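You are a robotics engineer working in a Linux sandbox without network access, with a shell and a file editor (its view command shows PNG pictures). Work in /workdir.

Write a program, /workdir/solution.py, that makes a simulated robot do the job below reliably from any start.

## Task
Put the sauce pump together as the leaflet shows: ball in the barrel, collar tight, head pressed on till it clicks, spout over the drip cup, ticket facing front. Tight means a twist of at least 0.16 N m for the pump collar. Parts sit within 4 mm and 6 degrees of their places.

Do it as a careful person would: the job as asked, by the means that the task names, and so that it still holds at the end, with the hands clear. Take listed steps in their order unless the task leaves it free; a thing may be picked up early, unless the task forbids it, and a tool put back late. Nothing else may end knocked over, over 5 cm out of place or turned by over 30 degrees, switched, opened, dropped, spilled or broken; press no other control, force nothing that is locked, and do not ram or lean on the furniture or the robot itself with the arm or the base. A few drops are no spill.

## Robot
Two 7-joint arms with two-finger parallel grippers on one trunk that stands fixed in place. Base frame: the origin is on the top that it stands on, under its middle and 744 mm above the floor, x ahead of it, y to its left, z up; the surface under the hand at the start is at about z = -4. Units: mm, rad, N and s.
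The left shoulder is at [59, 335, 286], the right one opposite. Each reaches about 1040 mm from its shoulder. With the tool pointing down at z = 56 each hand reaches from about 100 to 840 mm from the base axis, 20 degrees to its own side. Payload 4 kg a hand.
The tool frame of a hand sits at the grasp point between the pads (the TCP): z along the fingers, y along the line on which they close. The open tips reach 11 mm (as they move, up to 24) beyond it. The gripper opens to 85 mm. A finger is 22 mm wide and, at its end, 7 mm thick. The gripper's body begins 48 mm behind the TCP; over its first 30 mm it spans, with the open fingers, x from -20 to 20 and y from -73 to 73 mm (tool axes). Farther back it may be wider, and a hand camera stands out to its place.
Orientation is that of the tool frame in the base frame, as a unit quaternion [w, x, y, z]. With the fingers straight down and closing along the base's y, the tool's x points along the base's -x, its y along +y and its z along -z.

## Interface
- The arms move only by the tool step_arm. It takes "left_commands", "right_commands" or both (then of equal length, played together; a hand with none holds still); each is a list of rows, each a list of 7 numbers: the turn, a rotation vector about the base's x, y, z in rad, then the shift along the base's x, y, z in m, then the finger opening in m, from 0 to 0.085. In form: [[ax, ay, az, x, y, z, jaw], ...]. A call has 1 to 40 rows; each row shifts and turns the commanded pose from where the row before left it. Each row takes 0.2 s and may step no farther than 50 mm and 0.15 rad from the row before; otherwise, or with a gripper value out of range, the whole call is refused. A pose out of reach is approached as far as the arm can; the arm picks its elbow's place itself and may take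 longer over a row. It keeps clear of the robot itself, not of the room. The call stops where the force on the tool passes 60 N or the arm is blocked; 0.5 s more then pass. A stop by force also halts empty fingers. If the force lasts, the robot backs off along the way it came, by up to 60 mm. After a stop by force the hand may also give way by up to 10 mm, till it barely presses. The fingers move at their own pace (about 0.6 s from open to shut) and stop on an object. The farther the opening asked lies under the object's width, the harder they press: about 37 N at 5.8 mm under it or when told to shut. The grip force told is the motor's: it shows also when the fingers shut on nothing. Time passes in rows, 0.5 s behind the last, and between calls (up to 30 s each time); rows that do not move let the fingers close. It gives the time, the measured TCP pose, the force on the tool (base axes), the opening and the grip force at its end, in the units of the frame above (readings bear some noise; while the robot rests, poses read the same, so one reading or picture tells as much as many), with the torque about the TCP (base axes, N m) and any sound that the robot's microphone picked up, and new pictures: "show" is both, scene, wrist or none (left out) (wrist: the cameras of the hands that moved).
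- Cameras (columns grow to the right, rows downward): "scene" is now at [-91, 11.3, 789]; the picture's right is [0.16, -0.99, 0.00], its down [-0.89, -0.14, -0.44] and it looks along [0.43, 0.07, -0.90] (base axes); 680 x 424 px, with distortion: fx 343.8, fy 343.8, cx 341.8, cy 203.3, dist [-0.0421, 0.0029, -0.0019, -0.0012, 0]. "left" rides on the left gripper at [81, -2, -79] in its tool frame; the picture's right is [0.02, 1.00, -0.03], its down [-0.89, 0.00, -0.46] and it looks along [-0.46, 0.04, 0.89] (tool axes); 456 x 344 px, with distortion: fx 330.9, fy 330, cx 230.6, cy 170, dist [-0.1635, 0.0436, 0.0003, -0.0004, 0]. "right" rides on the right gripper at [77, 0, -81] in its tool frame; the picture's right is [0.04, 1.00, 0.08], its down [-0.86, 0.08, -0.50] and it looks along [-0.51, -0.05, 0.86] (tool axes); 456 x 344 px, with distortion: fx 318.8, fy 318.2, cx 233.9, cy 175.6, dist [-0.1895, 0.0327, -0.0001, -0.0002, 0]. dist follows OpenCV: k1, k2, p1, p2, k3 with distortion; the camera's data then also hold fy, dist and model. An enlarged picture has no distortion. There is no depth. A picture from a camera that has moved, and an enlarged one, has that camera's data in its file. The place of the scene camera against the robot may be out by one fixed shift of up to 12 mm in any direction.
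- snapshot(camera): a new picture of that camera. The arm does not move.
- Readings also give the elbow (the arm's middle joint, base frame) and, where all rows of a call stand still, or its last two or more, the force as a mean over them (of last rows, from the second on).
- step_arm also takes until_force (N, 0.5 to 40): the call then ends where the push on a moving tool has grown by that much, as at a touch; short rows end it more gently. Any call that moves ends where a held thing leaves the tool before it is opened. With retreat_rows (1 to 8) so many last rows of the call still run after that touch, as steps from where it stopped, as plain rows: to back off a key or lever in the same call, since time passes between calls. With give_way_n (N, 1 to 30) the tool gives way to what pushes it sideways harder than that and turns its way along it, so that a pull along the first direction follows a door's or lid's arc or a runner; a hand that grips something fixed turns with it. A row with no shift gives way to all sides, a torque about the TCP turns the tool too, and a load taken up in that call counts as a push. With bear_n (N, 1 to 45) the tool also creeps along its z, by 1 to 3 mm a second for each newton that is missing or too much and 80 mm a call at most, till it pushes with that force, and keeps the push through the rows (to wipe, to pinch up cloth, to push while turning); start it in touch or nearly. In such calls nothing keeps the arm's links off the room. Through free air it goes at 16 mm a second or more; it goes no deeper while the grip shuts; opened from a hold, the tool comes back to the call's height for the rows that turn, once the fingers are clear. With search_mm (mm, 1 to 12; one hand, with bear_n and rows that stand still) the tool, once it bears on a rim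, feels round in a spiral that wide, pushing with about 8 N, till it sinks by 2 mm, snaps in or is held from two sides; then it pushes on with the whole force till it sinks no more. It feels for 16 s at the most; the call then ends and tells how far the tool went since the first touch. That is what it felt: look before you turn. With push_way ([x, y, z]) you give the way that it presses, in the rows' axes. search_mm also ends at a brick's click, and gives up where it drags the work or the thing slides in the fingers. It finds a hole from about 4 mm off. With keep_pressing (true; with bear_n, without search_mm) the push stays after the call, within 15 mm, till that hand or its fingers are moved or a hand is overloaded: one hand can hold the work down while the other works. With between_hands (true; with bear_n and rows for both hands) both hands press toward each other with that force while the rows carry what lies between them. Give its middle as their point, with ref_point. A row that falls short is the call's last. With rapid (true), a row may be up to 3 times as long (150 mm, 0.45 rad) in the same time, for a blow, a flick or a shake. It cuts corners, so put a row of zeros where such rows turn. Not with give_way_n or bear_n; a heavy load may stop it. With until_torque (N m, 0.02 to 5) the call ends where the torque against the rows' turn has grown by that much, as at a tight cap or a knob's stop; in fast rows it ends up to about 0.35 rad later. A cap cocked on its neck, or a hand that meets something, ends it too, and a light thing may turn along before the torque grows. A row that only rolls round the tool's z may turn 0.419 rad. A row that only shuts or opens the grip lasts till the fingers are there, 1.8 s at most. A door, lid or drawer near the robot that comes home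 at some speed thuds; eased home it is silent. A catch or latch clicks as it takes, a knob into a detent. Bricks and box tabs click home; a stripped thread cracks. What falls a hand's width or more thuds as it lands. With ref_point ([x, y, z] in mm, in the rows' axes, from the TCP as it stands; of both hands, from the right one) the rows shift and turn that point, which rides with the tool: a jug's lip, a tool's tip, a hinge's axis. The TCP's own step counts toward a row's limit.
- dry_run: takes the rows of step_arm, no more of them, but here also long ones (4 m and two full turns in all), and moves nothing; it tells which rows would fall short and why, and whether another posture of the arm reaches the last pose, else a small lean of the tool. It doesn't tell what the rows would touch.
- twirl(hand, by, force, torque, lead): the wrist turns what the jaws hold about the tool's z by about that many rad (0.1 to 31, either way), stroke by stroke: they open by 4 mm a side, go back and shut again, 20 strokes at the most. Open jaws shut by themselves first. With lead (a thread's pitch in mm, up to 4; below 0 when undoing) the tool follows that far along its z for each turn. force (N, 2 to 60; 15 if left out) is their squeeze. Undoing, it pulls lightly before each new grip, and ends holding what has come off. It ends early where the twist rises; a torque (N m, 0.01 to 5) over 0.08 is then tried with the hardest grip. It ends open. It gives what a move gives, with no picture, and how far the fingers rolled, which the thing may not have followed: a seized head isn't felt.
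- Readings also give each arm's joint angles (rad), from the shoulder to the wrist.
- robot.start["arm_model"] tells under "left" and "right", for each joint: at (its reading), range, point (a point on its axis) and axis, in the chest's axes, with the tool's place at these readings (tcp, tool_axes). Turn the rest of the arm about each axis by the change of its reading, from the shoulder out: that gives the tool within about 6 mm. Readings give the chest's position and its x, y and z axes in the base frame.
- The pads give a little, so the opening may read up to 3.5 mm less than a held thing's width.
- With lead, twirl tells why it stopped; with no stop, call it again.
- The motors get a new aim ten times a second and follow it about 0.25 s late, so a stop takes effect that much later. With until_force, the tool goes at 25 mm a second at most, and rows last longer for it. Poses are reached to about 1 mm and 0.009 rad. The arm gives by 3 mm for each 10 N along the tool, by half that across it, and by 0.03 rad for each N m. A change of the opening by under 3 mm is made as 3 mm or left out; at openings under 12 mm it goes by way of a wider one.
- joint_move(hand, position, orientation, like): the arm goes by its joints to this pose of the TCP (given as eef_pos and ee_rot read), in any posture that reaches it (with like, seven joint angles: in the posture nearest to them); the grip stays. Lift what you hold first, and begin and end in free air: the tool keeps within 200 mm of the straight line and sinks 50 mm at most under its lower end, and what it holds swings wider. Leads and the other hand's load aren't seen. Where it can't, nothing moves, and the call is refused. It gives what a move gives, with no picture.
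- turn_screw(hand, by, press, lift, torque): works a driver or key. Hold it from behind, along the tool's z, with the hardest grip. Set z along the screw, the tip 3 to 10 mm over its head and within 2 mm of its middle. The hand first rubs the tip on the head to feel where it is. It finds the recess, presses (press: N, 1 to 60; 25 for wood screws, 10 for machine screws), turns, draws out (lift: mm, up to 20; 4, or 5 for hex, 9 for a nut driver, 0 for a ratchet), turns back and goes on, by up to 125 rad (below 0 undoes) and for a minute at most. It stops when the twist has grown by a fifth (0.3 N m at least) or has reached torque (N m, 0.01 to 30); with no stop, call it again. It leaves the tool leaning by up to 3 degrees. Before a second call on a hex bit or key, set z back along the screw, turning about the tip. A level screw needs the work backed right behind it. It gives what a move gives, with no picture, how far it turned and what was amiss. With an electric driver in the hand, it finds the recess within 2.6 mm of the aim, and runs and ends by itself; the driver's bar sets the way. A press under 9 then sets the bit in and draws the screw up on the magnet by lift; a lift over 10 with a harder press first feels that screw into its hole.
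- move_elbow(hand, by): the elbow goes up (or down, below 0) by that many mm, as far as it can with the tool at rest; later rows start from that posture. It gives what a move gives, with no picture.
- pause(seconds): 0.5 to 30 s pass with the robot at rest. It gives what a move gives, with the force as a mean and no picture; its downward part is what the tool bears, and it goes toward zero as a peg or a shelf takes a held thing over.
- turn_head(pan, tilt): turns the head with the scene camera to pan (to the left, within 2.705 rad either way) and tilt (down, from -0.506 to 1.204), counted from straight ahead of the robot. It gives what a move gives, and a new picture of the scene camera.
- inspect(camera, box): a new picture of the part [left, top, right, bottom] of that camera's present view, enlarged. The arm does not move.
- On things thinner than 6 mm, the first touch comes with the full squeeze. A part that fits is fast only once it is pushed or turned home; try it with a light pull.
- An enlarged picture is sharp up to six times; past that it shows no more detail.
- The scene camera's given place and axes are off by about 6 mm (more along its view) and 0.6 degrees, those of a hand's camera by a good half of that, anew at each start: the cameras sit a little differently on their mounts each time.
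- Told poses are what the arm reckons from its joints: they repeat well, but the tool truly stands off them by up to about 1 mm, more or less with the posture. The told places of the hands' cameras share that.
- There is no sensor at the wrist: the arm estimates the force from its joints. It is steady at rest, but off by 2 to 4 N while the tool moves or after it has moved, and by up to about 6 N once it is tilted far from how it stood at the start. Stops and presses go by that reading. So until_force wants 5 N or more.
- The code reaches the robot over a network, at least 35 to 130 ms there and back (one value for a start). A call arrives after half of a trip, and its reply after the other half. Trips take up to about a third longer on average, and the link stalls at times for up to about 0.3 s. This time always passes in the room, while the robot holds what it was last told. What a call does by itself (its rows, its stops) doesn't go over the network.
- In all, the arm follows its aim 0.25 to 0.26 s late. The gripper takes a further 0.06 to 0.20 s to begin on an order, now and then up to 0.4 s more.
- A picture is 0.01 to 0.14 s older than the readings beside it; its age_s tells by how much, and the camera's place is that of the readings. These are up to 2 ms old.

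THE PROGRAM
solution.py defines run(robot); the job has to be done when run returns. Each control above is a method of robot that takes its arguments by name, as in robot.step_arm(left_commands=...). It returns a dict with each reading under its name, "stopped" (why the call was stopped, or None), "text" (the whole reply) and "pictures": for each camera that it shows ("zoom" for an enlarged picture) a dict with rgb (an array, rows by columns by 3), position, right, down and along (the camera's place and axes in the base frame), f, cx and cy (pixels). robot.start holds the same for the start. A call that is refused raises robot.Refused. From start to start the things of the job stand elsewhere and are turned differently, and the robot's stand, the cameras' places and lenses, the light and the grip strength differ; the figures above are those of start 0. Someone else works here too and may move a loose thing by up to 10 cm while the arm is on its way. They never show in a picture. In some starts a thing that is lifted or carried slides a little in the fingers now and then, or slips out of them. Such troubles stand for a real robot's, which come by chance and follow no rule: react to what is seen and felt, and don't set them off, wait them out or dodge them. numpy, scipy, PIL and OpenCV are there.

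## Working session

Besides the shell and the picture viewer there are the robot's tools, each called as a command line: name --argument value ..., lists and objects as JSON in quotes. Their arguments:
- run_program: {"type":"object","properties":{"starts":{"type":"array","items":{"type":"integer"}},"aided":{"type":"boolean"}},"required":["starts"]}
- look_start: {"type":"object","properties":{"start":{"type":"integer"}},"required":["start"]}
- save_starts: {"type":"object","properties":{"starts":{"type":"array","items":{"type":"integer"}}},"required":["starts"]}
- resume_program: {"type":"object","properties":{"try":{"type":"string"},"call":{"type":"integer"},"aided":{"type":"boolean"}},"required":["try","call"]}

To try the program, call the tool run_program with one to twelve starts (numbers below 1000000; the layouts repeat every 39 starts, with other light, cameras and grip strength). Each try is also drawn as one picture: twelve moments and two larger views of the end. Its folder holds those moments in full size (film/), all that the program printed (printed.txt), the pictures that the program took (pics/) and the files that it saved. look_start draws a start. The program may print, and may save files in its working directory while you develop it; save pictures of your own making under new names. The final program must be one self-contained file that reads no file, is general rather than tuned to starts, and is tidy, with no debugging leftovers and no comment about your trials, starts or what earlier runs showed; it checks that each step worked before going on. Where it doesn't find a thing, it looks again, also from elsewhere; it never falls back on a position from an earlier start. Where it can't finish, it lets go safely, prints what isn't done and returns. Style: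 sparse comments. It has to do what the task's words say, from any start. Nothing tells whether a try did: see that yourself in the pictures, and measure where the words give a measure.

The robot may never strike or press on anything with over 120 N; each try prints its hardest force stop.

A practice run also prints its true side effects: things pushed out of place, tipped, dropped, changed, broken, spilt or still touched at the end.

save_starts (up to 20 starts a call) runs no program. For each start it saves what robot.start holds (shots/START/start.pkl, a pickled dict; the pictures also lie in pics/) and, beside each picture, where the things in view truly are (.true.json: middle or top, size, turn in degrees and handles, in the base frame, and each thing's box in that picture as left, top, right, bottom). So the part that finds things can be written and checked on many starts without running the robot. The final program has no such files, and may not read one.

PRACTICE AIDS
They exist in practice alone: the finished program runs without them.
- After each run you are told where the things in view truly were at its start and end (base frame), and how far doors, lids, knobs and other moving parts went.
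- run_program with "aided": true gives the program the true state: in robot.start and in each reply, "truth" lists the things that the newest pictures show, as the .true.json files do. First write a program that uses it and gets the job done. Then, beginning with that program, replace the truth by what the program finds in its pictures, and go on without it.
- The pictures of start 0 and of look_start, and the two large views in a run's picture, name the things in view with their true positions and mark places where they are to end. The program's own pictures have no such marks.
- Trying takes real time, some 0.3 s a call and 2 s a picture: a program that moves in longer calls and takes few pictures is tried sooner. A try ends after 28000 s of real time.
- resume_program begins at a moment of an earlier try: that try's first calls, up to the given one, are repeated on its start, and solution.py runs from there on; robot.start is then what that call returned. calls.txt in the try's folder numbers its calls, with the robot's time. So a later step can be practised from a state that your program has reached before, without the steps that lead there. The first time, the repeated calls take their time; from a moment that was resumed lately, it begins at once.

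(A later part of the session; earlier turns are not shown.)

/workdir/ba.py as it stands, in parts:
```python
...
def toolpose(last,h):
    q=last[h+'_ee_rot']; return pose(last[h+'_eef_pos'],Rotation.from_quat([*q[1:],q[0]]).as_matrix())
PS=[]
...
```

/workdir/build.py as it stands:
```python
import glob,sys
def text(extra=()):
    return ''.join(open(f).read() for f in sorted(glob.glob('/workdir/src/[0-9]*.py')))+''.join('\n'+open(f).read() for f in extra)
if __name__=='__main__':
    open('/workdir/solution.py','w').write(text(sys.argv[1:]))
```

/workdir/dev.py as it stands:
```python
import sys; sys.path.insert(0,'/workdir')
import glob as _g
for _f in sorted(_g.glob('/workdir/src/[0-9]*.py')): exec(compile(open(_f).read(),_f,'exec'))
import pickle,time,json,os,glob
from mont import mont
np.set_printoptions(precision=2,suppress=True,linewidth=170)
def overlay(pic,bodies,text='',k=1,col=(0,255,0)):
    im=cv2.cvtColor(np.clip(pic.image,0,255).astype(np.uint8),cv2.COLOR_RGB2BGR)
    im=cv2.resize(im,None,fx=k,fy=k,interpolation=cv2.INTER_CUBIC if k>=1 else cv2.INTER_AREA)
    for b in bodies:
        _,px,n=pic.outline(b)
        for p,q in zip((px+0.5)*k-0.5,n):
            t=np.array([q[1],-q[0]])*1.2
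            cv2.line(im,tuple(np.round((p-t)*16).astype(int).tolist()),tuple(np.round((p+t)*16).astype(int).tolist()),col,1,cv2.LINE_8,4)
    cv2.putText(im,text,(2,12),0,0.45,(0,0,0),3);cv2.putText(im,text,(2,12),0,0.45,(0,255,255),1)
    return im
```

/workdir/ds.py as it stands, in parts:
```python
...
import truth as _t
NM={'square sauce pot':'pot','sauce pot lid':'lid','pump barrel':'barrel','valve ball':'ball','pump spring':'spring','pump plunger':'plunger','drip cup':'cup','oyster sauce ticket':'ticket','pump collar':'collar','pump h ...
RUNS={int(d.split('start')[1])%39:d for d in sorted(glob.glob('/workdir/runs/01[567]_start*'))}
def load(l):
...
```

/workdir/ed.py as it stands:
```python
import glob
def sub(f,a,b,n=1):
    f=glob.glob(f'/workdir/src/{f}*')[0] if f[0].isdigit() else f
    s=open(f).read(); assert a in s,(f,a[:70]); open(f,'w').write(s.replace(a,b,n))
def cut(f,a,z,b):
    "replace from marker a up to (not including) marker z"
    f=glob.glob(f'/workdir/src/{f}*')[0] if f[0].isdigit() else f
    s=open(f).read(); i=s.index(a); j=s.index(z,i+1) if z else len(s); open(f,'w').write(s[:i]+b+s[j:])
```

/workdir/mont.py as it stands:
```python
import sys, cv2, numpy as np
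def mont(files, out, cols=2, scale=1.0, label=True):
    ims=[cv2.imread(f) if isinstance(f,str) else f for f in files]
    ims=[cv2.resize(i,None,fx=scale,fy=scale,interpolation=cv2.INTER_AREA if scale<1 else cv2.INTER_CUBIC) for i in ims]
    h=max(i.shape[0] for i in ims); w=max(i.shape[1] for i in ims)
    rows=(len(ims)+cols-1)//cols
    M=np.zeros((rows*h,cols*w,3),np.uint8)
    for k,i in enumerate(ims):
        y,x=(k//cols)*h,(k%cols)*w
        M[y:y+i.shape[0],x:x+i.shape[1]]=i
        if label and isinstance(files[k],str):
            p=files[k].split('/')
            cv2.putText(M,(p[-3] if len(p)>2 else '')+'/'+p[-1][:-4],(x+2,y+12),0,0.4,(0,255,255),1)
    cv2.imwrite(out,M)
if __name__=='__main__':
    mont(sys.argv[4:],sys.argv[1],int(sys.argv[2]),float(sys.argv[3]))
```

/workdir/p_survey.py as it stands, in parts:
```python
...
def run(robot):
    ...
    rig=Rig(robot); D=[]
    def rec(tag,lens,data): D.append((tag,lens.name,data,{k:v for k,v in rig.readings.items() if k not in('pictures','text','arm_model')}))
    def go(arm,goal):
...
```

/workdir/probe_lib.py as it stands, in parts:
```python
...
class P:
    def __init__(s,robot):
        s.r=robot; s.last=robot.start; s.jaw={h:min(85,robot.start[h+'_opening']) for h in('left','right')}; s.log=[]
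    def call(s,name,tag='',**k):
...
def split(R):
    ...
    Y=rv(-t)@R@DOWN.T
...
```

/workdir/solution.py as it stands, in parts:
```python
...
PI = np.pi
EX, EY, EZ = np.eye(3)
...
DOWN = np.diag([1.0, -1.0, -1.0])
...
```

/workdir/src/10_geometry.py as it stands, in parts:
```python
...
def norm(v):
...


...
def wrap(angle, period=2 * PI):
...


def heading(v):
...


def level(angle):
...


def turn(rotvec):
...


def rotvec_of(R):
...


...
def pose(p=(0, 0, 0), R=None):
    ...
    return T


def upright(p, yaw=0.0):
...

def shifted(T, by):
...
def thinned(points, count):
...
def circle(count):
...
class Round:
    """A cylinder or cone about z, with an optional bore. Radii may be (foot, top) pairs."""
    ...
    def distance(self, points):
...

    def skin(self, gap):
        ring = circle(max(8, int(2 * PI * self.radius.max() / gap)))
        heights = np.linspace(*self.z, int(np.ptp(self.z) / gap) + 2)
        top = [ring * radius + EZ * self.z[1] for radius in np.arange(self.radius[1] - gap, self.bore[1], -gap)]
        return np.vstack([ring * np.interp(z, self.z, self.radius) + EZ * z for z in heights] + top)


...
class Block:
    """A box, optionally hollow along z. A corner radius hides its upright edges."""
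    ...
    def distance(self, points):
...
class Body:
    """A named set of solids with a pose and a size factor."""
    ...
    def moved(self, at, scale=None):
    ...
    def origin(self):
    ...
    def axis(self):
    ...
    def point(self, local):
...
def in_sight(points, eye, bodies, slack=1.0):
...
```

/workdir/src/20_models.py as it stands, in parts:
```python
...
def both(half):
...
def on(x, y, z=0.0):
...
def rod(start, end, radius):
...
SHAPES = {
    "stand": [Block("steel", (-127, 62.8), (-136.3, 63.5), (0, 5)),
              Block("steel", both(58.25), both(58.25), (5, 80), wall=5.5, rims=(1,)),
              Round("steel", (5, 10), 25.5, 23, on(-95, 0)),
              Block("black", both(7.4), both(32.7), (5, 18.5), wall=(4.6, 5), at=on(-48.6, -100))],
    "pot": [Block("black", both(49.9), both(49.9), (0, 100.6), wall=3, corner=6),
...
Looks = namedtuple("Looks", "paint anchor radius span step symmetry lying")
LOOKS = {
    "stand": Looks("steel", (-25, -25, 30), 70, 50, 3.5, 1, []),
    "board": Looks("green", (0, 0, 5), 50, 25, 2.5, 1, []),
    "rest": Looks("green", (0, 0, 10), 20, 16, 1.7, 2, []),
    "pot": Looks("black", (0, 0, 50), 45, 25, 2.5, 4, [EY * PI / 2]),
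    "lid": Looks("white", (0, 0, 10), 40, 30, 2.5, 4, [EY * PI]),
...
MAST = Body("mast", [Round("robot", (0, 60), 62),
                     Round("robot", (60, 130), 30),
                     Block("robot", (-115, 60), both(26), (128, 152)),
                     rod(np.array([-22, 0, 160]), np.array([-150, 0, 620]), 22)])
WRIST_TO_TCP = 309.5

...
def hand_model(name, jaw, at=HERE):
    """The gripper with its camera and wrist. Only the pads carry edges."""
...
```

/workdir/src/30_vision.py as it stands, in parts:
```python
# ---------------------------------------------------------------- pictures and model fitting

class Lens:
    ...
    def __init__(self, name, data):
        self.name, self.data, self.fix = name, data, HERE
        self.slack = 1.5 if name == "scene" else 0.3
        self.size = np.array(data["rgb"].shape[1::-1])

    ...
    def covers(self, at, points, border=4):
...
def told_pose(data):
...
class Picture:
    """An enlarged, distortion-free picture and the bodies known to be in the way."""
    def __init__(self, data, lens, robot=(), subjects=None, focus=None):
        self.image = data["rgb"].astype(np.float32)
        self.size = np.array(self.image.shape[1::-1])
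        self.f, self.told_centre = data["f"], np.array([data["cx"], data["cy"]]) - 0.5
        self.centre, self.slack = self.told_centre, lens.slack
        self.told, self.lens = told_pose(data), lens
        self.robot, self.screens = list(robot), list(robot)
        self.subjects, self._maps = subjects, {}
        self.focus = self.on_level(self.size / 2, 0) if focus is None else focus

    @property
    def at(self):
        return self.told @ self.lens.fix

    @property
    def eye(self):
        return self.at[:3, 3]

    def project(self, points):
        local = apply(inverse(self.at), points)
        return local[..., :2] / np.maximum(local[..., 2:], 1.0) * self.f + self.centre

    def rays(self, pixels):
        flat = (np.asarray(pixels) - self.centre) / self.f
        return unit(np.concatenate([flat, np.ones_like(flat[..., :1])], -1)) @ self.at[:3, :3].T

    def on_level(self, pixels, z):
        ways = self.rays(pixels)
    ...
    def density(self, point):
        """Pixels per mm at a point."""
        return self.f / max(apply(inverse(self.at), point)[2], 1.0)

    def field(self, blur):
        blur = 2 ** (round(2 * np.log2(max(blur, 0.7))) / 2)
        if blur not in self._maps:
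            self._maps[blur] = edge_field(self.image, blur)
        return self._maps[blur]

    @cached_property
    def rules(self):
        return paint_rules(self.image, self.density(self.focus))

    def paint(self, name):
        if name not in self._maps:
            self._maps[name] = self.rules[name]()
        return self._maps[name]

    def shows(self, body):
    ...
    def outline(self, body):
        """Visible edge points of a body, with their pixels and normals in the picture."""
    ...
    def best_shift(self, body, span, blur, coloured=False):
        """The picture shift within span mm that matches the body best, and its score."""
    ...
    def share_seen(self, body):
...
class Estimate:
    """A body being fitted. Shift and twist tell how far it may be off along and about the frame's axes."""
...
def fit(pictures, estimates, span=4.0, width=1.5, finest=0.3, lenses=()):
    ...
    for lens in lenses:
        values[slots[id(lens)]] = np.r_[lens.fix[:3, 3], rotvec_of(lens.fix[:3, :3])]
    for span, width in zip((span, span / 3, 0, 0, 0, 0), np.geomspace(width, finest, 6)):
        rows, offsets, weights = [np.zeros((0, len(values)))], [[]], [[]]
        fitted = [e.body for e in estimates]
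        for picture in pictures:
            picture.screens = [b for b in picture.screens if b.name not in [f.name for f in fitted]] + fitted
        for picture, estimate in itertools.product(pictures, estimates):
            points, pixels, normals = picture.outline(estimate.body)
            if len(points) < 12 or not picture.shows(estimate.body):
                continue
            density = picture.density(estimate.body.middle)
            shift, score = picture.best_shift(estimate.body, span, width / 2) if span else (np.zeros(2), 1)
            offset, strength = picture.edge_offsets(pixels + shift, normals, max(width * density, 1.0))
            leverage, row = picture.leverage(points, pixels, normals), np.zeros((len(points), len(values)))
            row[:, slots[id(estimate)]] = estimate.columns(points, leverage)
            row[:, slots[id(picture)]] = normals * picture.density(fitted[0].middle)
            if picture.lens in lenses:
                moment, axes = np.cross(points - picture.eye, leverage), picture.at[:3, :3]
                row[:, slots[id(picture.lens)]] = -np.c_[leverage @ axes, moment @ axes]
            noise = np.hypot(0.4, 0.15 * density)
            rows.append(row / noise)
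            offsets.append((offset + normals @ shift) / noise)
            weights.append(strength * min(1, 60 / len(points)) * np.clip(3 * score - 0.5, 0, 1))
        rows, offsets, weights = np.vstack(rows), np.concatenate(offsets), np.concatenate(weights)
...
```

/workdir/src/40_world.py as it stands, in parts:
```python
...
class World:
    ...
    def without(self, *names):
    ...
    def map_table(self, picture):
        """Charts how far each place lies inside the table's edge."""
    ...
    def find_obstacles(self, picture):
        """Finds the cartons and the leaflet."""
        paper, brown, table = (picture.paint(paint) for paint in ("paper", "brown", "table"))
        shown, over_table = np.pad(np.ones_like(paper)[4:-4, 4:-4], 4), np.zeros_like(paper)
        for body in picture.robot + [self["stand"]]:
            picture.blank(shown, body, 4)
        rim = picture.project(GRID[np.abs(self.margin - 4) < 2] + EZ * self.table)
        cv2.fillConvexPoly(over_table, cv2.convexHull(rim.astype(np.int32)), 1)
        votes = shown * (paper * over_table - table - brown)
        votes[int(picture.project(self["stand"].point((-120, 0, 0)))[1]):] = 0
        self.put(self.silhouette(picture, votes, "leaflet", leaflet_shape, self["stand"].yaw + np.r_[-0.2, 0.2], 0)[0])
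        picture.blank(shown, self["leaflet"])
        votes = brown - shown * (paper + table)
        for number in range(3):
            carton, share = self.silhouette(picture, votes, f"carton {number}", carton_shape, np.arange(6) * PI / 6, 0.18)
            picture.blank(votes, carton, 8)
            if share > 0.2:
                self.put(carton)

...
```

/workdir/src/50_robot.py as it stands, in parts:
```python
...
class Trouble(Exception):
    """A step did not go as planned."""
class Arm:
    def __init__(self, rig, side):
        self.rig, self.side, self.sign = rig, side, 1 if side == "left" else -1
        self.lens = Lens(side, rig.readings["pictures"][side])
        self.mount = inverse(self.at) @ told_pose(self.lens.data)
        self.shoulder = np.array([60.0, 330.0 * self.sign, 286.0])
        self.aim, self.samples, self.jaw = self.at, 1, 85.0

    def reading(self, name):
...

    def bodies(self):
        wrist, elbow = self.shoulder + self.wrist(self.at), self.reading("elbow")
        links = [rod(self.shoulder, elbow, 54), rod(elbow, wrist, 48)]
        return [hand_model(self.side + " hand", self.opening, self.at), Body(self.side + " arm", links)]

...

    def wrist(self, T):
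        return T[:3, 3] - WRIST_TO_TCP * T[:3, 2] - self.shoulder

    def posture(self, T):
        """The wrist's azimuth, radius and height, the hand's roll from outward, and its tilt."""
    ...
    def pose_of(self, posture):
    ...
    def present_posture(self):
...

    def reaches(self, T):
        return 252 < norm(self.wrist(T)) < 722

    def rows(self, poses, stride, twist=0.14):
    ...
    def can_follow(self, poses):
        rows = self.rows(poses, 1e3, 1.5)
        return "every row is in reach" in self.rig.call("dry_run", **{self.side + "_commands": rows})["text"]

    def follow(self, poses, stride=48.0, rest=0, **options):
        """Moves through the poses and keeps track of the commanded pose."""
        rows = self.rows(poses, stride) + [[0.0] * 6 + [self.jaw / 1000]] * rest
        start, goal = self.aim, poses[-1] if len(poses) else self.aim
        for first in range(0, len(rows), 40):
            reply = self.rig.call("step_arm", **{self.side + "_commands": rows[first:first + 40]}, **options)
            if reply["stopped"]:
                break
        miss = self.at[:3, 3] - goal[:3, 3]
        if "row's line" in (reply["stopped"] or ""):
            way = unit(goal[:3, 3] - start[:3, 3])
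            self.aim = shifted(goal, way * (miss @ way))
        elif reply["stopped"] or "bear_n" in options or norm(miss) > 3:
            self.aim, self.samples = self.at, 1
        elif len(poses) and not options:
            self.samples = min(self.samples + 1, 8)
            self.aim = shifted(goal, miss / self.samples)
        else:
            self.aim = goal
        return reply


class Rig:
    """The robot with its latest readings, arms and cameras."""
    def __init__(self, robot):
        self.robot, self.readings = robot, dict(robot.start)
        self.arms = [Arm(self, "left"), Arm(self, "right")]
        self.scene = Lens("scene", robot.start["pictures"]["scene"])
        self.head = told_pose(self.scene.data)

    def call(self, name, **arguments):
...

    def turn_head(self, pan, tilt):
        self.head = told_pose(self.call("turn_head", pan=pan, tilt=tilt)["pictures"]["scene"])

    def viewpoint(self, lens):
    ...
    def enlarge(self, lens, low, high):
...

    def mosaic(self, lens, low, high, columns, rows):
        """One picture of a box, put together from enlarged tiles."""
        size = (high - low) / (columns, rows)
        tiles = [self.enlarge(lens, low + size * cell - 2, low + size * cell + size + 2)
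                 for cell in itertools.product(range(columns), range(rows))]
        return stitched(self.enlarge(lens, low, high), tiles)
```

```bash
cd /workdir && python3 - <<'E'
from ed import *
sub('10','''    def skin(self, gap):
        return self.point(''','''    def clearance(self, points, far=30.0):
        local = self.local(points)
        near = np.all((local > self.hull.min(0) - far) & (local < self.hull.max(0) + far), 1)
        return min(self.distance(points[near]).min(), far) if near.any() else far

    def skin(self, gap):
        return self.point(''')
sub('10','''    @cached_property
    def cloud(self):''','''    @property
    def foot(self):
        return self.corners[:, 2].min()

    @property
    def top(self):
        return self.corners[:, 2].max()

    @cached_property
    def cloud(self):''')
sub('50','''        self.aim, self.samples, self.jaw = self.at, 1, 85.0
''','''        self.base = Body(side + " base", ARM_BASE, on(*self.shoulder[:2]))
        self.aim, self.samples, self.jaw, self.load = self.at, 1, 85.0, None
''')
cut('50','    def bodies(self):','    def wrist(','''    @property
    def held(self):
        return self.load.moved(self.at @ self.load.at)

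    def bodies(self):
        wrist, elbow = self.shoulder + self.wrist(self.at), self.reading("elbow")
        links = Body(self.side + " arm", [rod(self.shoulder, elbow, 54), rod(elbow, wrist, 48)])
        return [hand_model(self.side + " hand", self.opening, self.at), links] + ([self.held] if self.load else [])

''')
sub('50','''    def reaches(self, T):
        return 252 < norm(self.wrist(T)) < 722
''','''    def within_reach(self, T):
        """The nearest pose at the same height that the wrist can take."""
        wrist = self.wrist(T)
        limits = np.sqrt(np.maximum(np.square((256, 720)) - wrist[2] ** 2, 200 ** 2))
        return shifted(T, level(heading(wrist)) * (np.clip(norm(wrist[:2]), *limits) - norm(wrist[:2])))

    def reaches(self, T):
        return np.allclose(self.within_reach(T), T)
''')
sub('50','''    def turn_head(''','''    def bodies(self, besides=None):
        fixed = [MAST] + [arm.base for arm in self.arms]
        return fixed + [body for arm in self.arms if arm is not besides for body in arm.bodies()]

    def turn_head(''')
sub('50','''        self.head = told_pose(self.scene.data)
''','''        self.lenses = [self.scene] + [arm.lens for arm in self.arms]
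        self.head = told_pose(self.scene.data)
''')
sub('50','''    def mosaic(''','''    def close_up(self, lens, points, border):
        """A picture of some points with a border in mm, enlarged no more than is sharp."""
        at = self.viewpoint(lens)
        pixels, border = lens.pixels(at, points), border * lens.data["f"] / norm(points.mean(0) - at[:3, 3])
        half = lens.size * np.clip(np.max((np.ptp(pixels, axis=0) + 2 * border) / lens.size), 1 / 6, 1) / 2
        middle = np.clip((pixels.min(0) + pixels.max(0)) / 2, half, lens.size - half)
        return self.enlarge(lens, middle - half, middle + half)

    def mosaic(''')
sub('20','WRIST_TO_TCP =','''ARM_BASE = [Block("robot", both(49), both(49), (-10, 6)), Round("robot", (6, 340), 49)]
WRIST_TO_TCP =''')
sub('20','''    "rest": Looks("green", (0, 0, 10), 20, 16, 1.7, 2, []),
''','''    "rest": Looks("green", (0, 0, 10), 20, 16, 1.7, 2, []),
''')
sub('40','''            if share > 0.2:
                self.put(carton)''','''            if share > 0.2:
                self.put(carton.moved(carton.at, 1.06 * carton.scale))''')
E
cat > src/55_motion.py <<'E'
# ---------------------------------------------------------------- travel

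def straight(a, b, step=30.0):
    count = int(norm(b[:3, 3] - a[:3, 3]) / step) + 1
    return [shifted(a, (b[:3, 3] - a[:3, 3]) * k / count) for k in range(1, count + 1)]


class Mover:
    """Takes the hands from place to place without touching anything."""

    ROOM = 22.0

    def __init__(self, rig, world):
        self.rig, self.world = rig, world

    def obstacles(self, arm, *ignored):
        return np.vstack([body.cloud for body in self.rig.bodies(arm) + self.world.without(*ignored)])

    def arc(self, arm, a, b):
        """Poses from a to b that swing round the shoulder and keep the wrist off its stop."""
        first, last, roll = arm.posture(a), arm.posture(b), arm.present_posture()[3]
        first[3] = roll + wrap(first[3] - roll)
        change = last - first
        turning = np.hypot(change[0] + change[3], norm(change[4:]))
        count = int(max(turning / 0.13, norm(b[:3, 3] - a[:3, 3]) / 38)) + 1
        poses = [arm.pose_of(first + change * k / count) for k in range(1, count + 1)]
        for T, z in zip(poses, np.linspace(a[2, 3], b[2, 3], count + 1)[1:]):
            T[2, 3] = z
        return [arm.within_reach(T) for T in poses]

    def routes(self, arm, goal):
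        """Ways up, across and down to the goal, the low and roomy ones first."""
        points, start = self.obstacles(arm), arm.aim
        riders = [hand_model("hand", max(arm.opening, arm.jaw))] + ([arm.load] if arm.load else [])

        def room(poses, least=-np.inf):
            result = self.ROOM
            for T, rider in itertools.product(poses, riders):
                body = rider.moved(T @ rider.at)
                result = min(result, body.clearance(points), body.foot - self.world.table)
                if result < least:
                    break
            return result

        def leg(end, height):
            least = room([end]) - 1.5
            for way in (EZ, end[:3, 2] / end[2, 2]):
                poses = [arm.within_reach(T) for T in straight(end, shifted(end, way * (height - end[2, 3])))]
                if room(poses, least) >= least:
                    return [end] + poses

        narrow = []
        for height in max(start[2, 3], goal[2, 3]) + np.array([0, 15, 40, 70, 110, 150, 200, 260, 330]):
            up, down = leg(start, height), leg(goal, height)
            if up and down:
                across = self.arc(arm, up[-1], down[-1])
                width, route = room(across, 5), up[1:] + across + down[-2::-1]
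                if width >= self.ROOM:
                    yield route
                elif width >= 5:
                    narrow.append((width, route))
        yield from (route for _, route in sorted(narrow, key=lambda entry: -entry[0]))

    def travel(self, arm, goal):
        if np.allclose(arm.aim, goal, atol=0.01 + 2 * (np.arange(4) == 3)):
            return
        for route in itertools.islice(self.routes(arm, goal), 5):
            route = [b for a, b in zip([arm.aim] + route, route) if not np.allclose(a, b)]
            if arm.can_follow(route[::-len(route) // 16][::-1]):
                stopped = arm.follow(route, rest=1)["stopped"]
                if stopped or norm(arm.at[:3, 3] - goal[:3, 3]) > 4:
                    raise Trouble(f"the {arm.side} hand did not arrive: {stopped}")
                return
        raise Trouble(f"there is no clear way for the {arm.side} hand")

    def park(self, arm):
        """Puts a hand aside, from where its camera watches the stand."""
        place = np.array([230.0, 600 * arm.sign, 350])
        out = heading(place - (self.world["stand"].origin if "stand" in self.world.bodies else (350, 0, 0)))
        self.travel(arm, pose(place, turn(level(out + PI / 2) * 0.47) @ turn(EZ * out) @ DOWN))

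    def park_all(self, besides=None):
        for arm in sorted(self.rig.arms, key=lambda arm: -abs(arm.aim[1, 3])):
            if arm is not besides:
                self.park(arm)

    def point_camera(self, arm, target, distance, roll=0.0, lean=0.0):
        """Aims a hand's camera at a point. The hand rolls from outward, and leans to look more steeply."""
        R = turn(EZ * (heading(target - arm.shoulder) + roll)) @ DOWN @ turn(EY * lean)
        camera = pose(R=R) @ arm.mount
        self.travel(arm, arm.within_reach(pose(target - camera[:3, 3] - distance * camera[:3, 2], R)))


E
cat > src/60_sight.py <<'E'
# ---------------------------------------------------------------- looking

class Sight:
    """Finds and measures things with all three cameras."""

    SURE, LIKELY = 0.5, 0.3

    def __init__(self, rig, world, mover):
        self.rig, self.world, self.mover = rig, world, mover
        self.overview = None

    def survey(self):
        self.mover.park_all()
        lens = self.rig.scene
        corners = lens.pixels(self.rig.head, np.array([(x, y, z) for x, z in ((-90, 0), (780, 280)) for y in both(680)]))
        data = self.rig.mosaic(lens, np.maximum(corners.min(0), 0), np.minimum(corners.max(0), lens.size), 3, 4)
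        self.overview = Picture(data, lens, self.rig.bodies())
        return self.overview

    def view(self, bodies, arm=None, border=10.0, lenses=None):
        """Close-ups of some bodies from each camera that sees them. The given arm's camera is trusted most."""
        names, robot = [body.name for body in bodies], self.rig.bodies()
        screens = [body for body in robot + self.world.without() if body.name not in names]
        points, pictures = np.vstack([thinned(body.cloud, 200) for body in bodies]), []
        for lens in lenses or self.rig.lenses:
            at = self.rig.viewpoint(lens)
            seen = points[lens.covers(at, points) & in_sight(points, at[:3, 3], screens)]
            if len(seen) > 0.08 * len(points):
                picture = Picture(self.rig.close_up(lens, seen, border), lens, robot, names, seen.mean(0))
                picture.screens = screens + bodies
                if arm and lens is arm.lens:
                    picture.slack = 0.2
                pictures.append(picture)
        return pictures

    def agreement(self, pictures, body):
        """How well the pictures show a body where it is thought to be, from 0 to 1."""
        weights = [picture.share_seen(body) ** 2 * min(picture.density(body.middle), 4) for picture in pictures]
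        scores = [picture.score(body, 0.5, True) for picture in pictures]
        return np.dot(weights, scores) / max(sum(weights), 1e-6)

    def measure(self, body, arm=None, span=5.0):
        """The body's pose as the cameras see it now, and how well they agree."""
        pictures = self.view([body], arm, span + 6)
        if not pictures:
            return body, 0.0
        if body.name == "spring":
            best = max(pictures, key=lambda picture: picture.share_seen(body) * picture.density(body.middle))
            phases = [body.moved(body.at @ upright(0, k * PI / 3)) for k in range(6)]
            body = max(phases, key=lambda phase: best.best_shift(phase, span, 0.4)[1])
        twist = (0.03, 0.03, 0.15 if LOOKS[body.name].symmetry or body.name == "spring" or body.axis[2] < 0.9 else 0)
        body, = fit(pictures, [Estimate(body, (span, span, 3), twist, 0.002)], span)
        return body, self.agreement(pictures, body)

    def calibrate(self):
        """Corrects all cameras by the finger pads and by the stand seen from several sides."""
        self.rig.turn_head(0.0, 1.02)
        self.world.map_table(self.survey())
        score, stand = (self.world.matches(self.overview, "stand", 0 * EZ, 0) + [(0, None)])[0]
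        if score < self.LIKELY:
            raise Trouble("the stand is not in sight")
        self.world.put(stand)
        self.world.find_obstacles(self.overview)
        pictures, pads = self.view([stand], border=25, lenses=[self.rig.scene]), []
        for arm in self.rig.arms:
            hand = arm.bodies()[0]
            pads.append(Estimate(hand, 0.1, 0.001, 0))
            for side in (1, -1):
                pad = hand.point([(x, side * y, z) for x in both(11) for y in (42, 50) for z in (-26, 11)])
                pictures.append(Picture(self.rig.close_up(arm.lens, pad, 9), arm.lens, [hand], [hand.name], pad.mean(0)))
                pictures[-1].slack = 0.05
            for roll, lean in ((1.6, 0.0), (0.0, 0.4), (-1.6, 0.0)):
                self.mover.point_camera(arm, stand.middle, 400, roll * arm.sign, lean)
                pictures += self.view([stand], arm, 30, [arm.lens])
            self.mover.park(arm)
        for span, width in ((24, 3.0), (3, 1.0)):
            estimate = Estimate(stand, 20, (0.002, 0.002, 0.1), 0.03)
            stand = fit(pictures, [estimate] + pads, span, width, lenses=self.rig.lenses)[0]
        if self.agreement([p for p in pictures if p.shows(stand)], stand) < self.LIKELY:
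            raise Trouble("the cameras do not agree on the stand")
        self.world.put(stand.moved(upright(stand.origin, stand.yaw)))
        self.world.table, self.world.scale = stand.origin[2], stand.scale
        self.world.map_table(self.overview)
        self.world.find_obstacles(self.overview)

    def search_pictures(self):
        """The scene camera's overview, then views from the hands into the well and all over the table."""
        yield self.survey()
        well = self.world["stand"].origin
        places = [well] + [np.array([x, y * side, 0]) for x, y in ((160, 480), (400, 330), (130, 130)) for side in (1, -1)]
        for place in places:
            arm = self.rig.arms[int(place[1] < 0)]
            self.mover.park_all(besides=arm)
            self.mover.point_camera(arm, place, 430, lean=0.4 if place is well else 0.15)
            data = self.rig.mosaic(arm.lens, np.zeros(2), 1.0 * arm.lens.size, 2, 2)
            yield Picture(data, arm.lens, self.rig.bodies())

    def recognise(self, picture, name):
        """Looks for a thing in a picture, upright first, and checks the likely places from all sides."""
        best, best_score = None, self.LIKELY
        for lying in [0 * EZ] + LOOKS[name].lying:
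            matches = self.world.matches(picture, name, lying)
            for score, guess in matches[:3]:
                if score > max(0.17, 0.55 * matches[0][0]):
                    body, score = self.measure(guess)
                    if score > best_score:
                        best, best_score = body, score
            if best_score > self.SURE:
                break
        if best:
            self.world.put(best)

    def find(self, names):
        """Searches for things anew and returns the names of those that it did not find."""
        for name in names:
            self.world.bodies.pop(name, None)
        for picture in self.search_pictures():
            for name in names:
                self.recognise(picture, name)
            names = [name for name in names if name not in self.world.bodies]
            if not names:
                break
        return names


E
python3 - <<'E'
from ed import *
sub('30','''        self.slack = 1.5 if name == "scene" else 0.3
''','')
sub('30','self.told_centre, lens.slack','self.told_centre, 1.0')
sub('30','row[:, slots[id(picture)]] = normals * picture.density(fitted[0].middle)','row[:, slots[id(picture)]] = normals * picture.density(picture.focus)')
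sub('30','* picture.density(fitted[0].middle)','* picture.density(picture.focus)')
sub('30','''            points, pixels, normals = picture.outline(estimate.body)
            if len(points) < 12 or not picture.shows(estimate.body):''','''            points, pixels, normals = picture.outline(estimate.body) if picture.shows(estimate.body) else [()] * 3
            if len(points) < 12:''')
E
cat > hooks.py <<'E'
import pickle,time,os,traceback
np.set_printoptions(precision=1,suppress=True,linewidth=170)
NM={'square sauce pot':'pot','sauce pot lid':'lid','pump barrel':'barrel','valve ball':'ball','pump spring':'spring','pump plunger':'plunger','drip cup':'cup','oyster sauce ticket':'ticket','pump collar':'collar','pump head':'head','ticket rest':'rest','draining board':'board','leaflet':'leaflet'}
_H=dict(t0=time.time(),t=0,calls=0,n=0,truth={})
def log(*a): print(f"[{_H['calls']} {_H['t']:.0f}s {time.time()-_H['t0']:.0f}r]",*a,file=open('o.txt','a'))
_call=Rig.call
def _c(self,name,**k):
    r=_call(self,name,**k); _H['calls']+=1; _H['t']=r.get('t',_H['t']); _H['rig']=self
    t=r.get('truth',[]); t=t['things'] if isinstance(t,dict) else t
    for x in t:
        if x['name'] in NM: _H['truth'][NM[x['name']]]=x
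    o={a:b for a,b in k.items() if 'commands' not in a}
    if name=='dry_run' and 'every row is in reach' not in r['text']: log('DRY',r['text'][:400].replace('\n',' '))
    if name in('step_arm','twirl') and (r.get('stopped') or r.get('heard') or o):
        s='left' if 'left_commands' in k or k.get('hand')=='left' else 'right'
        log(' ',name,s,o,'pos',r[s+'_eef_pos'],'F',r[s+'_force'],'open',r[s+'_opening'],'stop:',(r.get('stopped') or '')[:70],'heard:',r.get('heard'))
    print(_H['calls'],name,o,r['text'] if name!='inspect' else '',file=open('texts.txt','a'))
    return r
Rig.call=_c
def _overlay(pic,bodies,text=''):
    im=cv2.cvtColor(np.clip(pic.image,0,255).astype(np.uint8),cv2.COLOR_RGB2BGR)
    for b in bodies:
        if pic.shows(b):
            for p in pic.outline(b)[1]: cv2.circle(im,tuple(np.round(p*16).astype(int).tolist()),10,(0,255,0),-1,cv2.LINE_AA,4)
    k=344/im.shape[0]; im=cv2.resize(im,(int(im.shape[1]*k),344),interpolation=cv2.INTER_AREA); w=im.shape[1]; im=im[:,max(w//2-228,0):w//2+228].copy()
    cv2.putText(im,text,(2,14),0,0.5,(0,0,0),3);cv2.putText(im,text,(2,14),0,0.5,(0,255,255),1)
    return im
_agree=Sight.agreement
def _a(self,pictures,body):
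    s=_agree(self,pictures,body); _H['n']+=1; t=_H['truth'].get(body.name); os.makedirs('m',exist_ok=True)
    d=[f'{p.lens.name[0]}{p.score(body,0.5,True):.2f}/{p.score(body,0.5):.2f}@{p.share_seen(body):.1f}' for p in pictures]
    c=(body.cloud.min(0)+body.cloud.max(0))/2
    log(f"m{_H['n']} {body.name} {s:.2f}",*d,'at',c,f'tilt {np.degrees(np.arccos(min(body.axis[2],1))):.1f}',*(('err',c-t['centre']) if t else ()))
    if pictures:
        cv2.imwrite(f"m/{_H['n']}.jpg",np.hstack([_overlay(p,[b for b in p.screens if p.subjects and b.name in p.subjects],f"{_H['n']} {body.name} {x}") for p,x in zip(pictures,d)]))
        pickle.dump(([dict({k:v for k,v in p.__dict__.items() if k not in('_maps','rules','robot')},image=p.image.astype(np.uint8),screens=[b.moved(b.at) for b in p.screens],lens=(p.lens.name,p.lens.fix)) for p in pictures],body.moved(body.at)).__class__((
          [dict({k:v for k,v in p.__dict__.items() if k not in('_maps','rules','robot','screens')},image=cv2.imencode('.png',p.image.astype(np.uint8))[1],lens=(p.lens.name,p.lens.fix),screens=[(b.name,b.at,b.scale) for b in p.screens]) for p in pictures],(body.name,body.at,body.scale),{k:v for k,v in _H['rig'].readings.items() if k not in('pictures','arm_model')})),open(f"m/{_H['n']}.pkl",'wb'))
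    return s
Sight.agreement=_a
E
python3 - <<'E'
s=open('/workdir/hooks.py').read()
i=s.index("        pickle.dump(([dict("); j=s.index("          [dict(")
s=s[:i]+"        pickle.dump(((\n"+s[j:]
open('/workdir/hooks.py','w').write(s)
E
cat > p_find.py <<'E'
def run(robot):
    rig=Rig(robot); W=World(); M=Mover(rig,W); S=Sight(rig,W,M)
    S.calibrate()
    log('table',round(W.table,2),'scale',round(W.scale,4),*[(l.name,l.fix[:3,3],1000*rotvec_of(l.fix[:3,:3])) for l in rig.lenses])
    log('missing',S.find(['board','pot','lid','barrel','collar','head','cup','ticket','plunger','spring','ball']))
E
python3 build.py hooks.py p_find.py && python3 -c "import solution"; df -h /workdir | tail -1; du -sh runs
```

```text
/dev/vda        252G  2.6G   79G   4% /
1001M	runs
```

run_program --starts '[0]' --aided true

```text
start 0: the program ran to its end; ended at 82 s after 97 calls; force stops 0; side effects: none; picture: runs/018_start0/film.png
truly, at the start (base frame, mm): square sauce pot middle [421.0, 352.0, 45.0], turned -25.0 degrees; sauce pot lid middle [225.0, 323.0, 10.0], turned -176.0 degrees; pump barrel middle [436.0, -41.0, 64.0], turned -121.0 degrees; valve ball middle [370.0, -92.0, 8.0], turned 73.0 degrees; pump spring middle [150.0, 214.0, 13.0], turned -60.0 degrees; pump plunger middle [396.0, -234.0, 29.0], turned -157.0 degrees; drip cup middle [205.0, -68.0, 8.0], turned -104.0 degrees; oyster sauce ticket middle [314.0, 524.0, 23.0], turned 71.0 degrees; pump collar middle [106.0, 84.0, 11.0], turned -159.0 degrees; pump head middle [284.0, -221.0, 9.0], turned -71.0 degrees; tasting cups carton middle [714.0, 575.0, 92.0], turned -100.0 degrees; ticket rest middle [314.0, 524.0, 3.0], turned -109.0 degrees; draining board middle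 [376.0, -82.0, 17.0], turned -90.0 degrees; leaflet middle [600.0, 99.0, 132.0], turned -100.0 degrees; child shirts carton middle [613.0, 958.0, 91.0], turned -97.0 degrees
truly, at the end (base frame, mm): square sauce pot middle [421.0, 352.0, 45.0], turned -25.0 degrees; sauce pot lid middle [225.0, 323.0, 10.0], turned -176.0 degrees; pump barrel middle [436.0, -41.0, 64.0], turned -121.0 degrees; valve ball middle [370.0, -92.0, 8.0], turned 73.0 degrees; pump spring middle [150.0, 214.0, 13.0], turned -60.0 degrees; pump plunger middle [396.0, -234.0, 29.0], turned -157.0 degrees; drip cup middle [205.0, -68.0, 8.0], turned -104.0 degrees; oyster sauce ticket middle [314.0, 524.0, 23.0], turned 71.0 degrees; pump collar middle [106.0, 84.0, 11.0], turned -159.0 degrees; pump head middle [284.0, -221.0, 9.0], turned -71.0 degrees; ticket rest middle [314.0, 524.0, 3.0], turned -109.0 degrees
```

```bash
cd /workdir && cat runs/018_start0/o.txt
```

```text
[45 59s 56r] m1 stand 0.86 s0.84/0.89@1.0 l0.83/0.88@1.0 l0.94/0.95@1.0 l0.86/0.87@1.0 r0.86/0.92@1.0 r0.92/0.93@1.0 r0.82/0.87@1.0 at [334.5 133.7  35.1] tilt 0.1
[45 59s 57r] table -3.62 scale 0.968 ('scene', array([-7.6, -0.5, -0.3]), array([2.3, 5.7, 2.1])) ('left', array([-2.4, -0.1,  1.8]), array([-4.5, -1.6, -2. ])) ('right', array([ 0.2,  0.1, -3.8]), array([-1.2,  3.5, -0.5]))
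[61 59s 72r] m2 board 0.77 s0.79/0.86@1.0 l0.75/0.79@0.9 r0.78/0.81@1.0 at [375.7 -81.2  16. ] tilt 0.2 err [-0.3  0.8 -1. ]
[64 59s 75r] m3 pot 0.89 s0.91/0.94@1.0 l0.88/0.95@1.0 r0.87/0.90@0.8 at [420.  349.1  43.5] tilt 0.4 err [-1.  -2.9 -1.5]
[67 59s 79r] m4 lid 0.82 s0.83/0.89@1.0 l0.81/0.85@1.0 r0.81/0.90@1.0 at [225.8 322.5   8.5] tilt 0.0 err [ 0.8 -0.5 -1.5]
[70 59s 83r] m5 barrel 0.75 s0.67/0.71@1.0 l0.81/0.86@1.0 r0.76/0.81@1.0 at [435.2 -39.7  62.8] tilt 0.1 err [-0.8  1.3 -1.2]
[73 59s 85r] m6 barrel 0.13 s0.37/0.47@0.9 l-0.00/-0.01@0.9 r0.00/0.00@1.0 at [187.2 282.3  56.3] tilt 2.2 err [-248.8  323.3   -7.7]
[76 59s 88r] m7 collar 0.84 s0.86/0.88@1.0 l0.79/0.90@1.0 r0.88/0.90@1.0 at [107.2  85.   10. ] tilt 0.2 err [ 1.2  1.  -1. ]
[79 59s 95r] m8 head 0.81 s0.84/0.90@1.0 l0.70/0.79@1.0 r0.85/0.88@1.0 at [ 284.6 -214.8    7.8] tilt 0.2 err [ 0.6  6.2 -1.2]
[82 59s 98r] m9 cup 0.69 s0.84/0.88@1.0 l0.58/0.84@1.0 r0.64/0.84@1.0 at [204.9 -66.3   7.1] tilt 0.1 err [-0.1  1.7 -0.9]
[85 59s 100r] m10 cup 0.26 s0.67/0.75@0.8 l-0.06/-0.07@0.8 r0.21/0.31@0.8 at [271.8 171.2   9.3] tilt 2.5 err [ 66.8 239.2   1.3]
[88 59s 103r] m11 ticket 0.58 s0.65/0.81@1.0 l0.59/0.65@1.0 r0.43/0.64@1.0 at [314.9 522.5  21.6] tilt 1.2 err [ 0.9 -1.5 -1.4]
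[91 59s 105r] m12 plunger 0.76 s0.75/0.78@1.0 l0.71/0.72@1.0 r0.79/0.80@1.0 at [ 395.4 -231.3   28.1] tilt 0.1 err [-0.6  2.7 -0.9]
[94 59s 108r] m13 spring 0.58 s0.62/0.81@1.0 l0.58/0.73@1.0 r0.54/0.68@1.0 at [151.3 214.4  12.7] tilt 0.2 err [ 1.3  0.4 -0.3]
[97 59s 110r] m14 ball 0.58 s0.76/0.81@1.0 l0.44/0.49@1.0 r0.54/0.61@1.0 at [369.1 -89.9   6.3] tilt 0.0 err [-0.9  2.1 -1.7]
[97 59s 110r] missing []
```

```bash
cd /workdir && python3 - <<'E'
from ed import *
sub('60','''            for roll, lean in ((1.6, 0.0), (0.0, 0.4), (-1.6, 0.0)):
                self.mover.point_camera(arm, stand.middle, 400, roll * arm.sign, lean)
''','''            for distance, roll, lean in ((330, 1.6, 0.0), (480, 0.0, 0.4), (330, -1.6, 0.0)):
                self.mover.point_camera(arm, stand.middle, distance, roll * arm.sign, lean)
''')
sub('60','self.view([stand], border=25, lenses=[self.rig.scene])','self.view([stand], border=30)')
cut('hooks.py','        pickle.dump(((','    return s','''        _dump(f"m/{_H['n']}.pkl",pictures,[body])
''')
sub('hooks.py','_agree=Sight.agreement','''def _dump(f,pictures,bodies):
    B=lambda b:(b.name,b.at,b.scale)
    pickle.dump(([dict({k:v for k,v in p.__dict__.items() if k not in('_maps','rules','robot')},image=cv2.imencode('.png',p.image.astype(np.uint8))[1],lens=(p.lens.name,p.lens.fix),screens=[B(b) for b in p.screens]) for p in pictures],[B(b) for b in bodies],{k:v for k,v in _H['rig'].readings.items() if k not in('pictures','arm_model')}),open(f,'wb'))
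_fit=fit
def fit(pictures,estimates,*a,**k):
    if k.get('lenses') and not os.path.exists('cal.pkl'): _dump('cal.pkl',pictures,[e.body for e in estimates])
    return _fit(pictures,estimates,*a,**k)
_agree=Sight.agreement''')
E
cat >> dev.py <<'E'
class _L: pass
def undump(f):
    P,B,R=pickle.load(open(f,'rb')); L={}; out=[]
    def mk(n,at,sc):
        if n in SHAPES: return Body(n,SHAPES[n],at,sc)
        if n.endswith('hand'): return hand_model(n,R[n.split()[0]+'_opening'],at)
    for d in P:
        p=Picture.__new__(Picture); p.__dict__.update(d); p._maps={}; p.image=cv2.imdecode(d['image'],1).astype(np.float32)
        l=L.setdefault(d['lens'][0],_L()); l.name,l.fix=d['lens']; p.lens=l
        p.screens=[b for b in (mk(*s) for s in d['screens']) if b]; p.robot=[b for b in p.screens if 'hand' in b.name]; out.append(p)
    return out,[mk(*b) for b in B],R,list(L.values())
E
python3 build.py hooks.py p_find.py
```

```text
(no output)
```

run_program --starts '[0,6,10]' --aided true

```text
start 0: the program ran to its end; ended at 87 s after 99 calls; force stops 0; side effects: none; picture: runs/019_start0/film.png
truly, at the start (base frame, mm): square sauce pot middle [421.0, 352.0, 45.0], turned -25.0 degrees; sauce pot lid middle [225.0, 323.0, 10.0], turned -176.0 degrees; pump barrel middle [436.0, -41.0, 64.0], turned -121.0 degrees; valve ball middle [370.0, -92.0, 8.0], turned 73.0 degrees; pump spring middle [150.0, 214.0, 13.0], turned -60.0 degrees; pump plunger middle [396.0, -234.0, 29.0], turned -157.0 degrees; drip cup middle [205.0, -68.0, 8.0], turned -104.0 degrees; oyster sauce ticket middle [314.0, 524.0, 23.0], turned 71.0 degrees; pump collar middle [106.0, 84.0, 11.0], turned -159.0 degrees; pump head middle [284.0, -221.0, 9.0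], turned -71.0 degrees; tasting cups carton middle [714.0, 575.0, 92.0], turned -100.0 degrees; ticket rest middle [314.0, 524.0, 3.0], turned -109.0 degrees; draining board middle [376.0, -82.0, 17.0], turned -90.0 degrees; leaflet middle [600.0, 99.0, 132.0], turned -100.0 degrees; child shirts carton middle [613.0, 958.0, 91.0], turned -97.0 degrees
truly, at the end (base frame, mm): square sauce pot middle [421.0, 352.0, 45.0], turned -25.0 degrees; sauce pot lid middle [225.0, 323.0, 10.0], turned -176.0 degrees; pump barrel middle [436.0, -41.0, 64.0], turned -121.0 degrees; valve ball middle [370.0, -92.0, 8.0], turned 73.0 degrees; pump spring middle [150.0, 214.0, 13.0], turned -60.0 degrees; pump plunger middle [396.0, -234.0, 29.0], turned -157.0 degrees; drip cup middle [205.0, -68.0, 8.0], turned -104.0 degrees; oyster sauce ticket middle [314.0, 524.0, 23.0], turned 71.0 degrees; pump collar middle [106.0, 84.0, 11.0], turned -159.0 degrees; pump head middle [284.0, -221.0, 9.0], turned -71.0 degrees; ticket rest middle [314.0, 524.0, 3.0], turned -109.0 degrees

start 6: the program ran to its end; ended at 97 s after 102 calls; force stops 0; side effects: none; picture: runs/019_start6/film.png
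truly, at the start (base frame, mm): square sauce pot middle [669.0, 129.0, 44.0], turned -102.0 degrees; sauce pot lid middle [389.0, 341.0, 7.0], turned 119.0 degrees; pump barrel middle [289.0, -74.0, 64.0], turned 73.0 degrees; valve ball middle [191.0, -40.0, 5.0], turned -84.0 degrees; pump spring middle [374.0, 200.0, 16.0], turned -114.0 degrees; pump plunger middle [340.0, -112.0, 27.0], turned -41.0 degrees; drip cup middle [113.0, -117.0, 6.0], turned -117.0 degrees; oyster sauce ticket middle [670.0, 355.0, 21.0], turned 88.0 degrees; pump collar middle [143.0, 40.0, 8.0], turned -94.0 degrees; pump head middle [218.0, -224.0, 6.0], turned -167.0 degrees; leaflet middle [517.0, -143.0, 128.0], turned -123.0 degrees; ticket rest middle [670.0, 355.0, 0.0], turned -92.0 degrees; draining board middle [250.0, -57.0, 15.0], turned -137.0 degrees; tasting cups carton middle [291.0, -434.0, 95.0], turned -119.0 degrees; tasting cups carton middle [858.0, 279.0, 95.0], turned -154.0 degrees
truly, at the end (base frame, mm): square sauce pot middle [669.0, 129.0, 44.0], turned -102.0 degrees; sauce pot lid middle [389.0, 341.0, 7.0], turned 119.0 degrees; pump barrel middle [289.0, -74.0, 64.0], turned 73.0 degrees; valve ball middle [191.0, -40.0, 5.0], turned -84.0 degrees; pump spring middle [374.0, 200.0, 16.0], turned -114.0 degrees; pump plunger middle [340.0, -112.0, 27.0], turned -41.0 degrees; drip cup middle [113.0, -117.0, 6.0], turned -117.0 degrees; oyster sauce ticket middle [670.0, 355.0, 21.0], turned 88.0 degrees; pump collar middle [143.0, 40.0, 8.0], turned -94.0 degrees; pump head middle [218.0, -224.0, 6.0], turned -167.0 degrees; tasting cups carton middle [291.0, -434.0, 95.0], turned -119.0 degrees

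start 10: the program ran to its end; ended at 111 s after 116 calls; force stops 0; side effects: none; picture: runs/019_start10/film.png
truly, at the start (base frame, mm): square sauce pot middle [433.0, 541.0, 42.0], turned 113.0 degrees; sauce pot lid middle [278.0, 335.0, 6.0], turned 5.0 degrees; pump barrel middle [439.0, -48.0, 61.0], turned -68.0 degrees; valve ball middle [359.0, -85.0, 5.0], turned 8.0 degrees; pump spring middle [152.0, 9.0, 9.0], turned -106.0 degrees; pump plunger middle [319.0, 125.0, 31.0], turned -132.0 degrees; drip cup middle [153.0, -135.0, 5.0], turned -72.0 degrees; pump collar middle [358.0, 178.0, 13.0], turned 61.0 degrees; pump head middle [363.0, -236.0, 6.0], turned -77.0 degrees; tasting cups carton middle [577.0, 628.0, 89.0], turned -71.0 degrees; draining board middle [391.0, -62.0, 14.0], turned -77.0 degrees; leaflet middle [597.0, 102.0, 126.0], turned -86.0 degrees
truly, at the end (base frame, mm): square sauce pot middle [433.0, 541.0, 42.0], turned 113.0 degrees; sauce pot lid middle [278.0, 335.0, 6.0], turned 5.0 degrees; pump barrel middle [439.0, -48.0, 61.0], turned -68.0 degrees; pump spring middle [152.0, 9.0, 9.0], turned -106.0 degrees; drip cup middle [153.0, -135.0, 5.0], turned -72.0 degrees; oyster sauce ticket middle [145.0, 477.0, 20.0], turned 74.0 degrees; pump collar middle [358.0, 178.0, 13.0], turned 61.0 degrees; pump head middle [363.0, -236.0, 6.0], turned -77.0 degrees; ticket rest middle [145.0, 477.0, 0.0], turned -106.0 degrees; tasting cups carton middle [577.0, 628.0, 89.0], turned -71.0 degrees
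```

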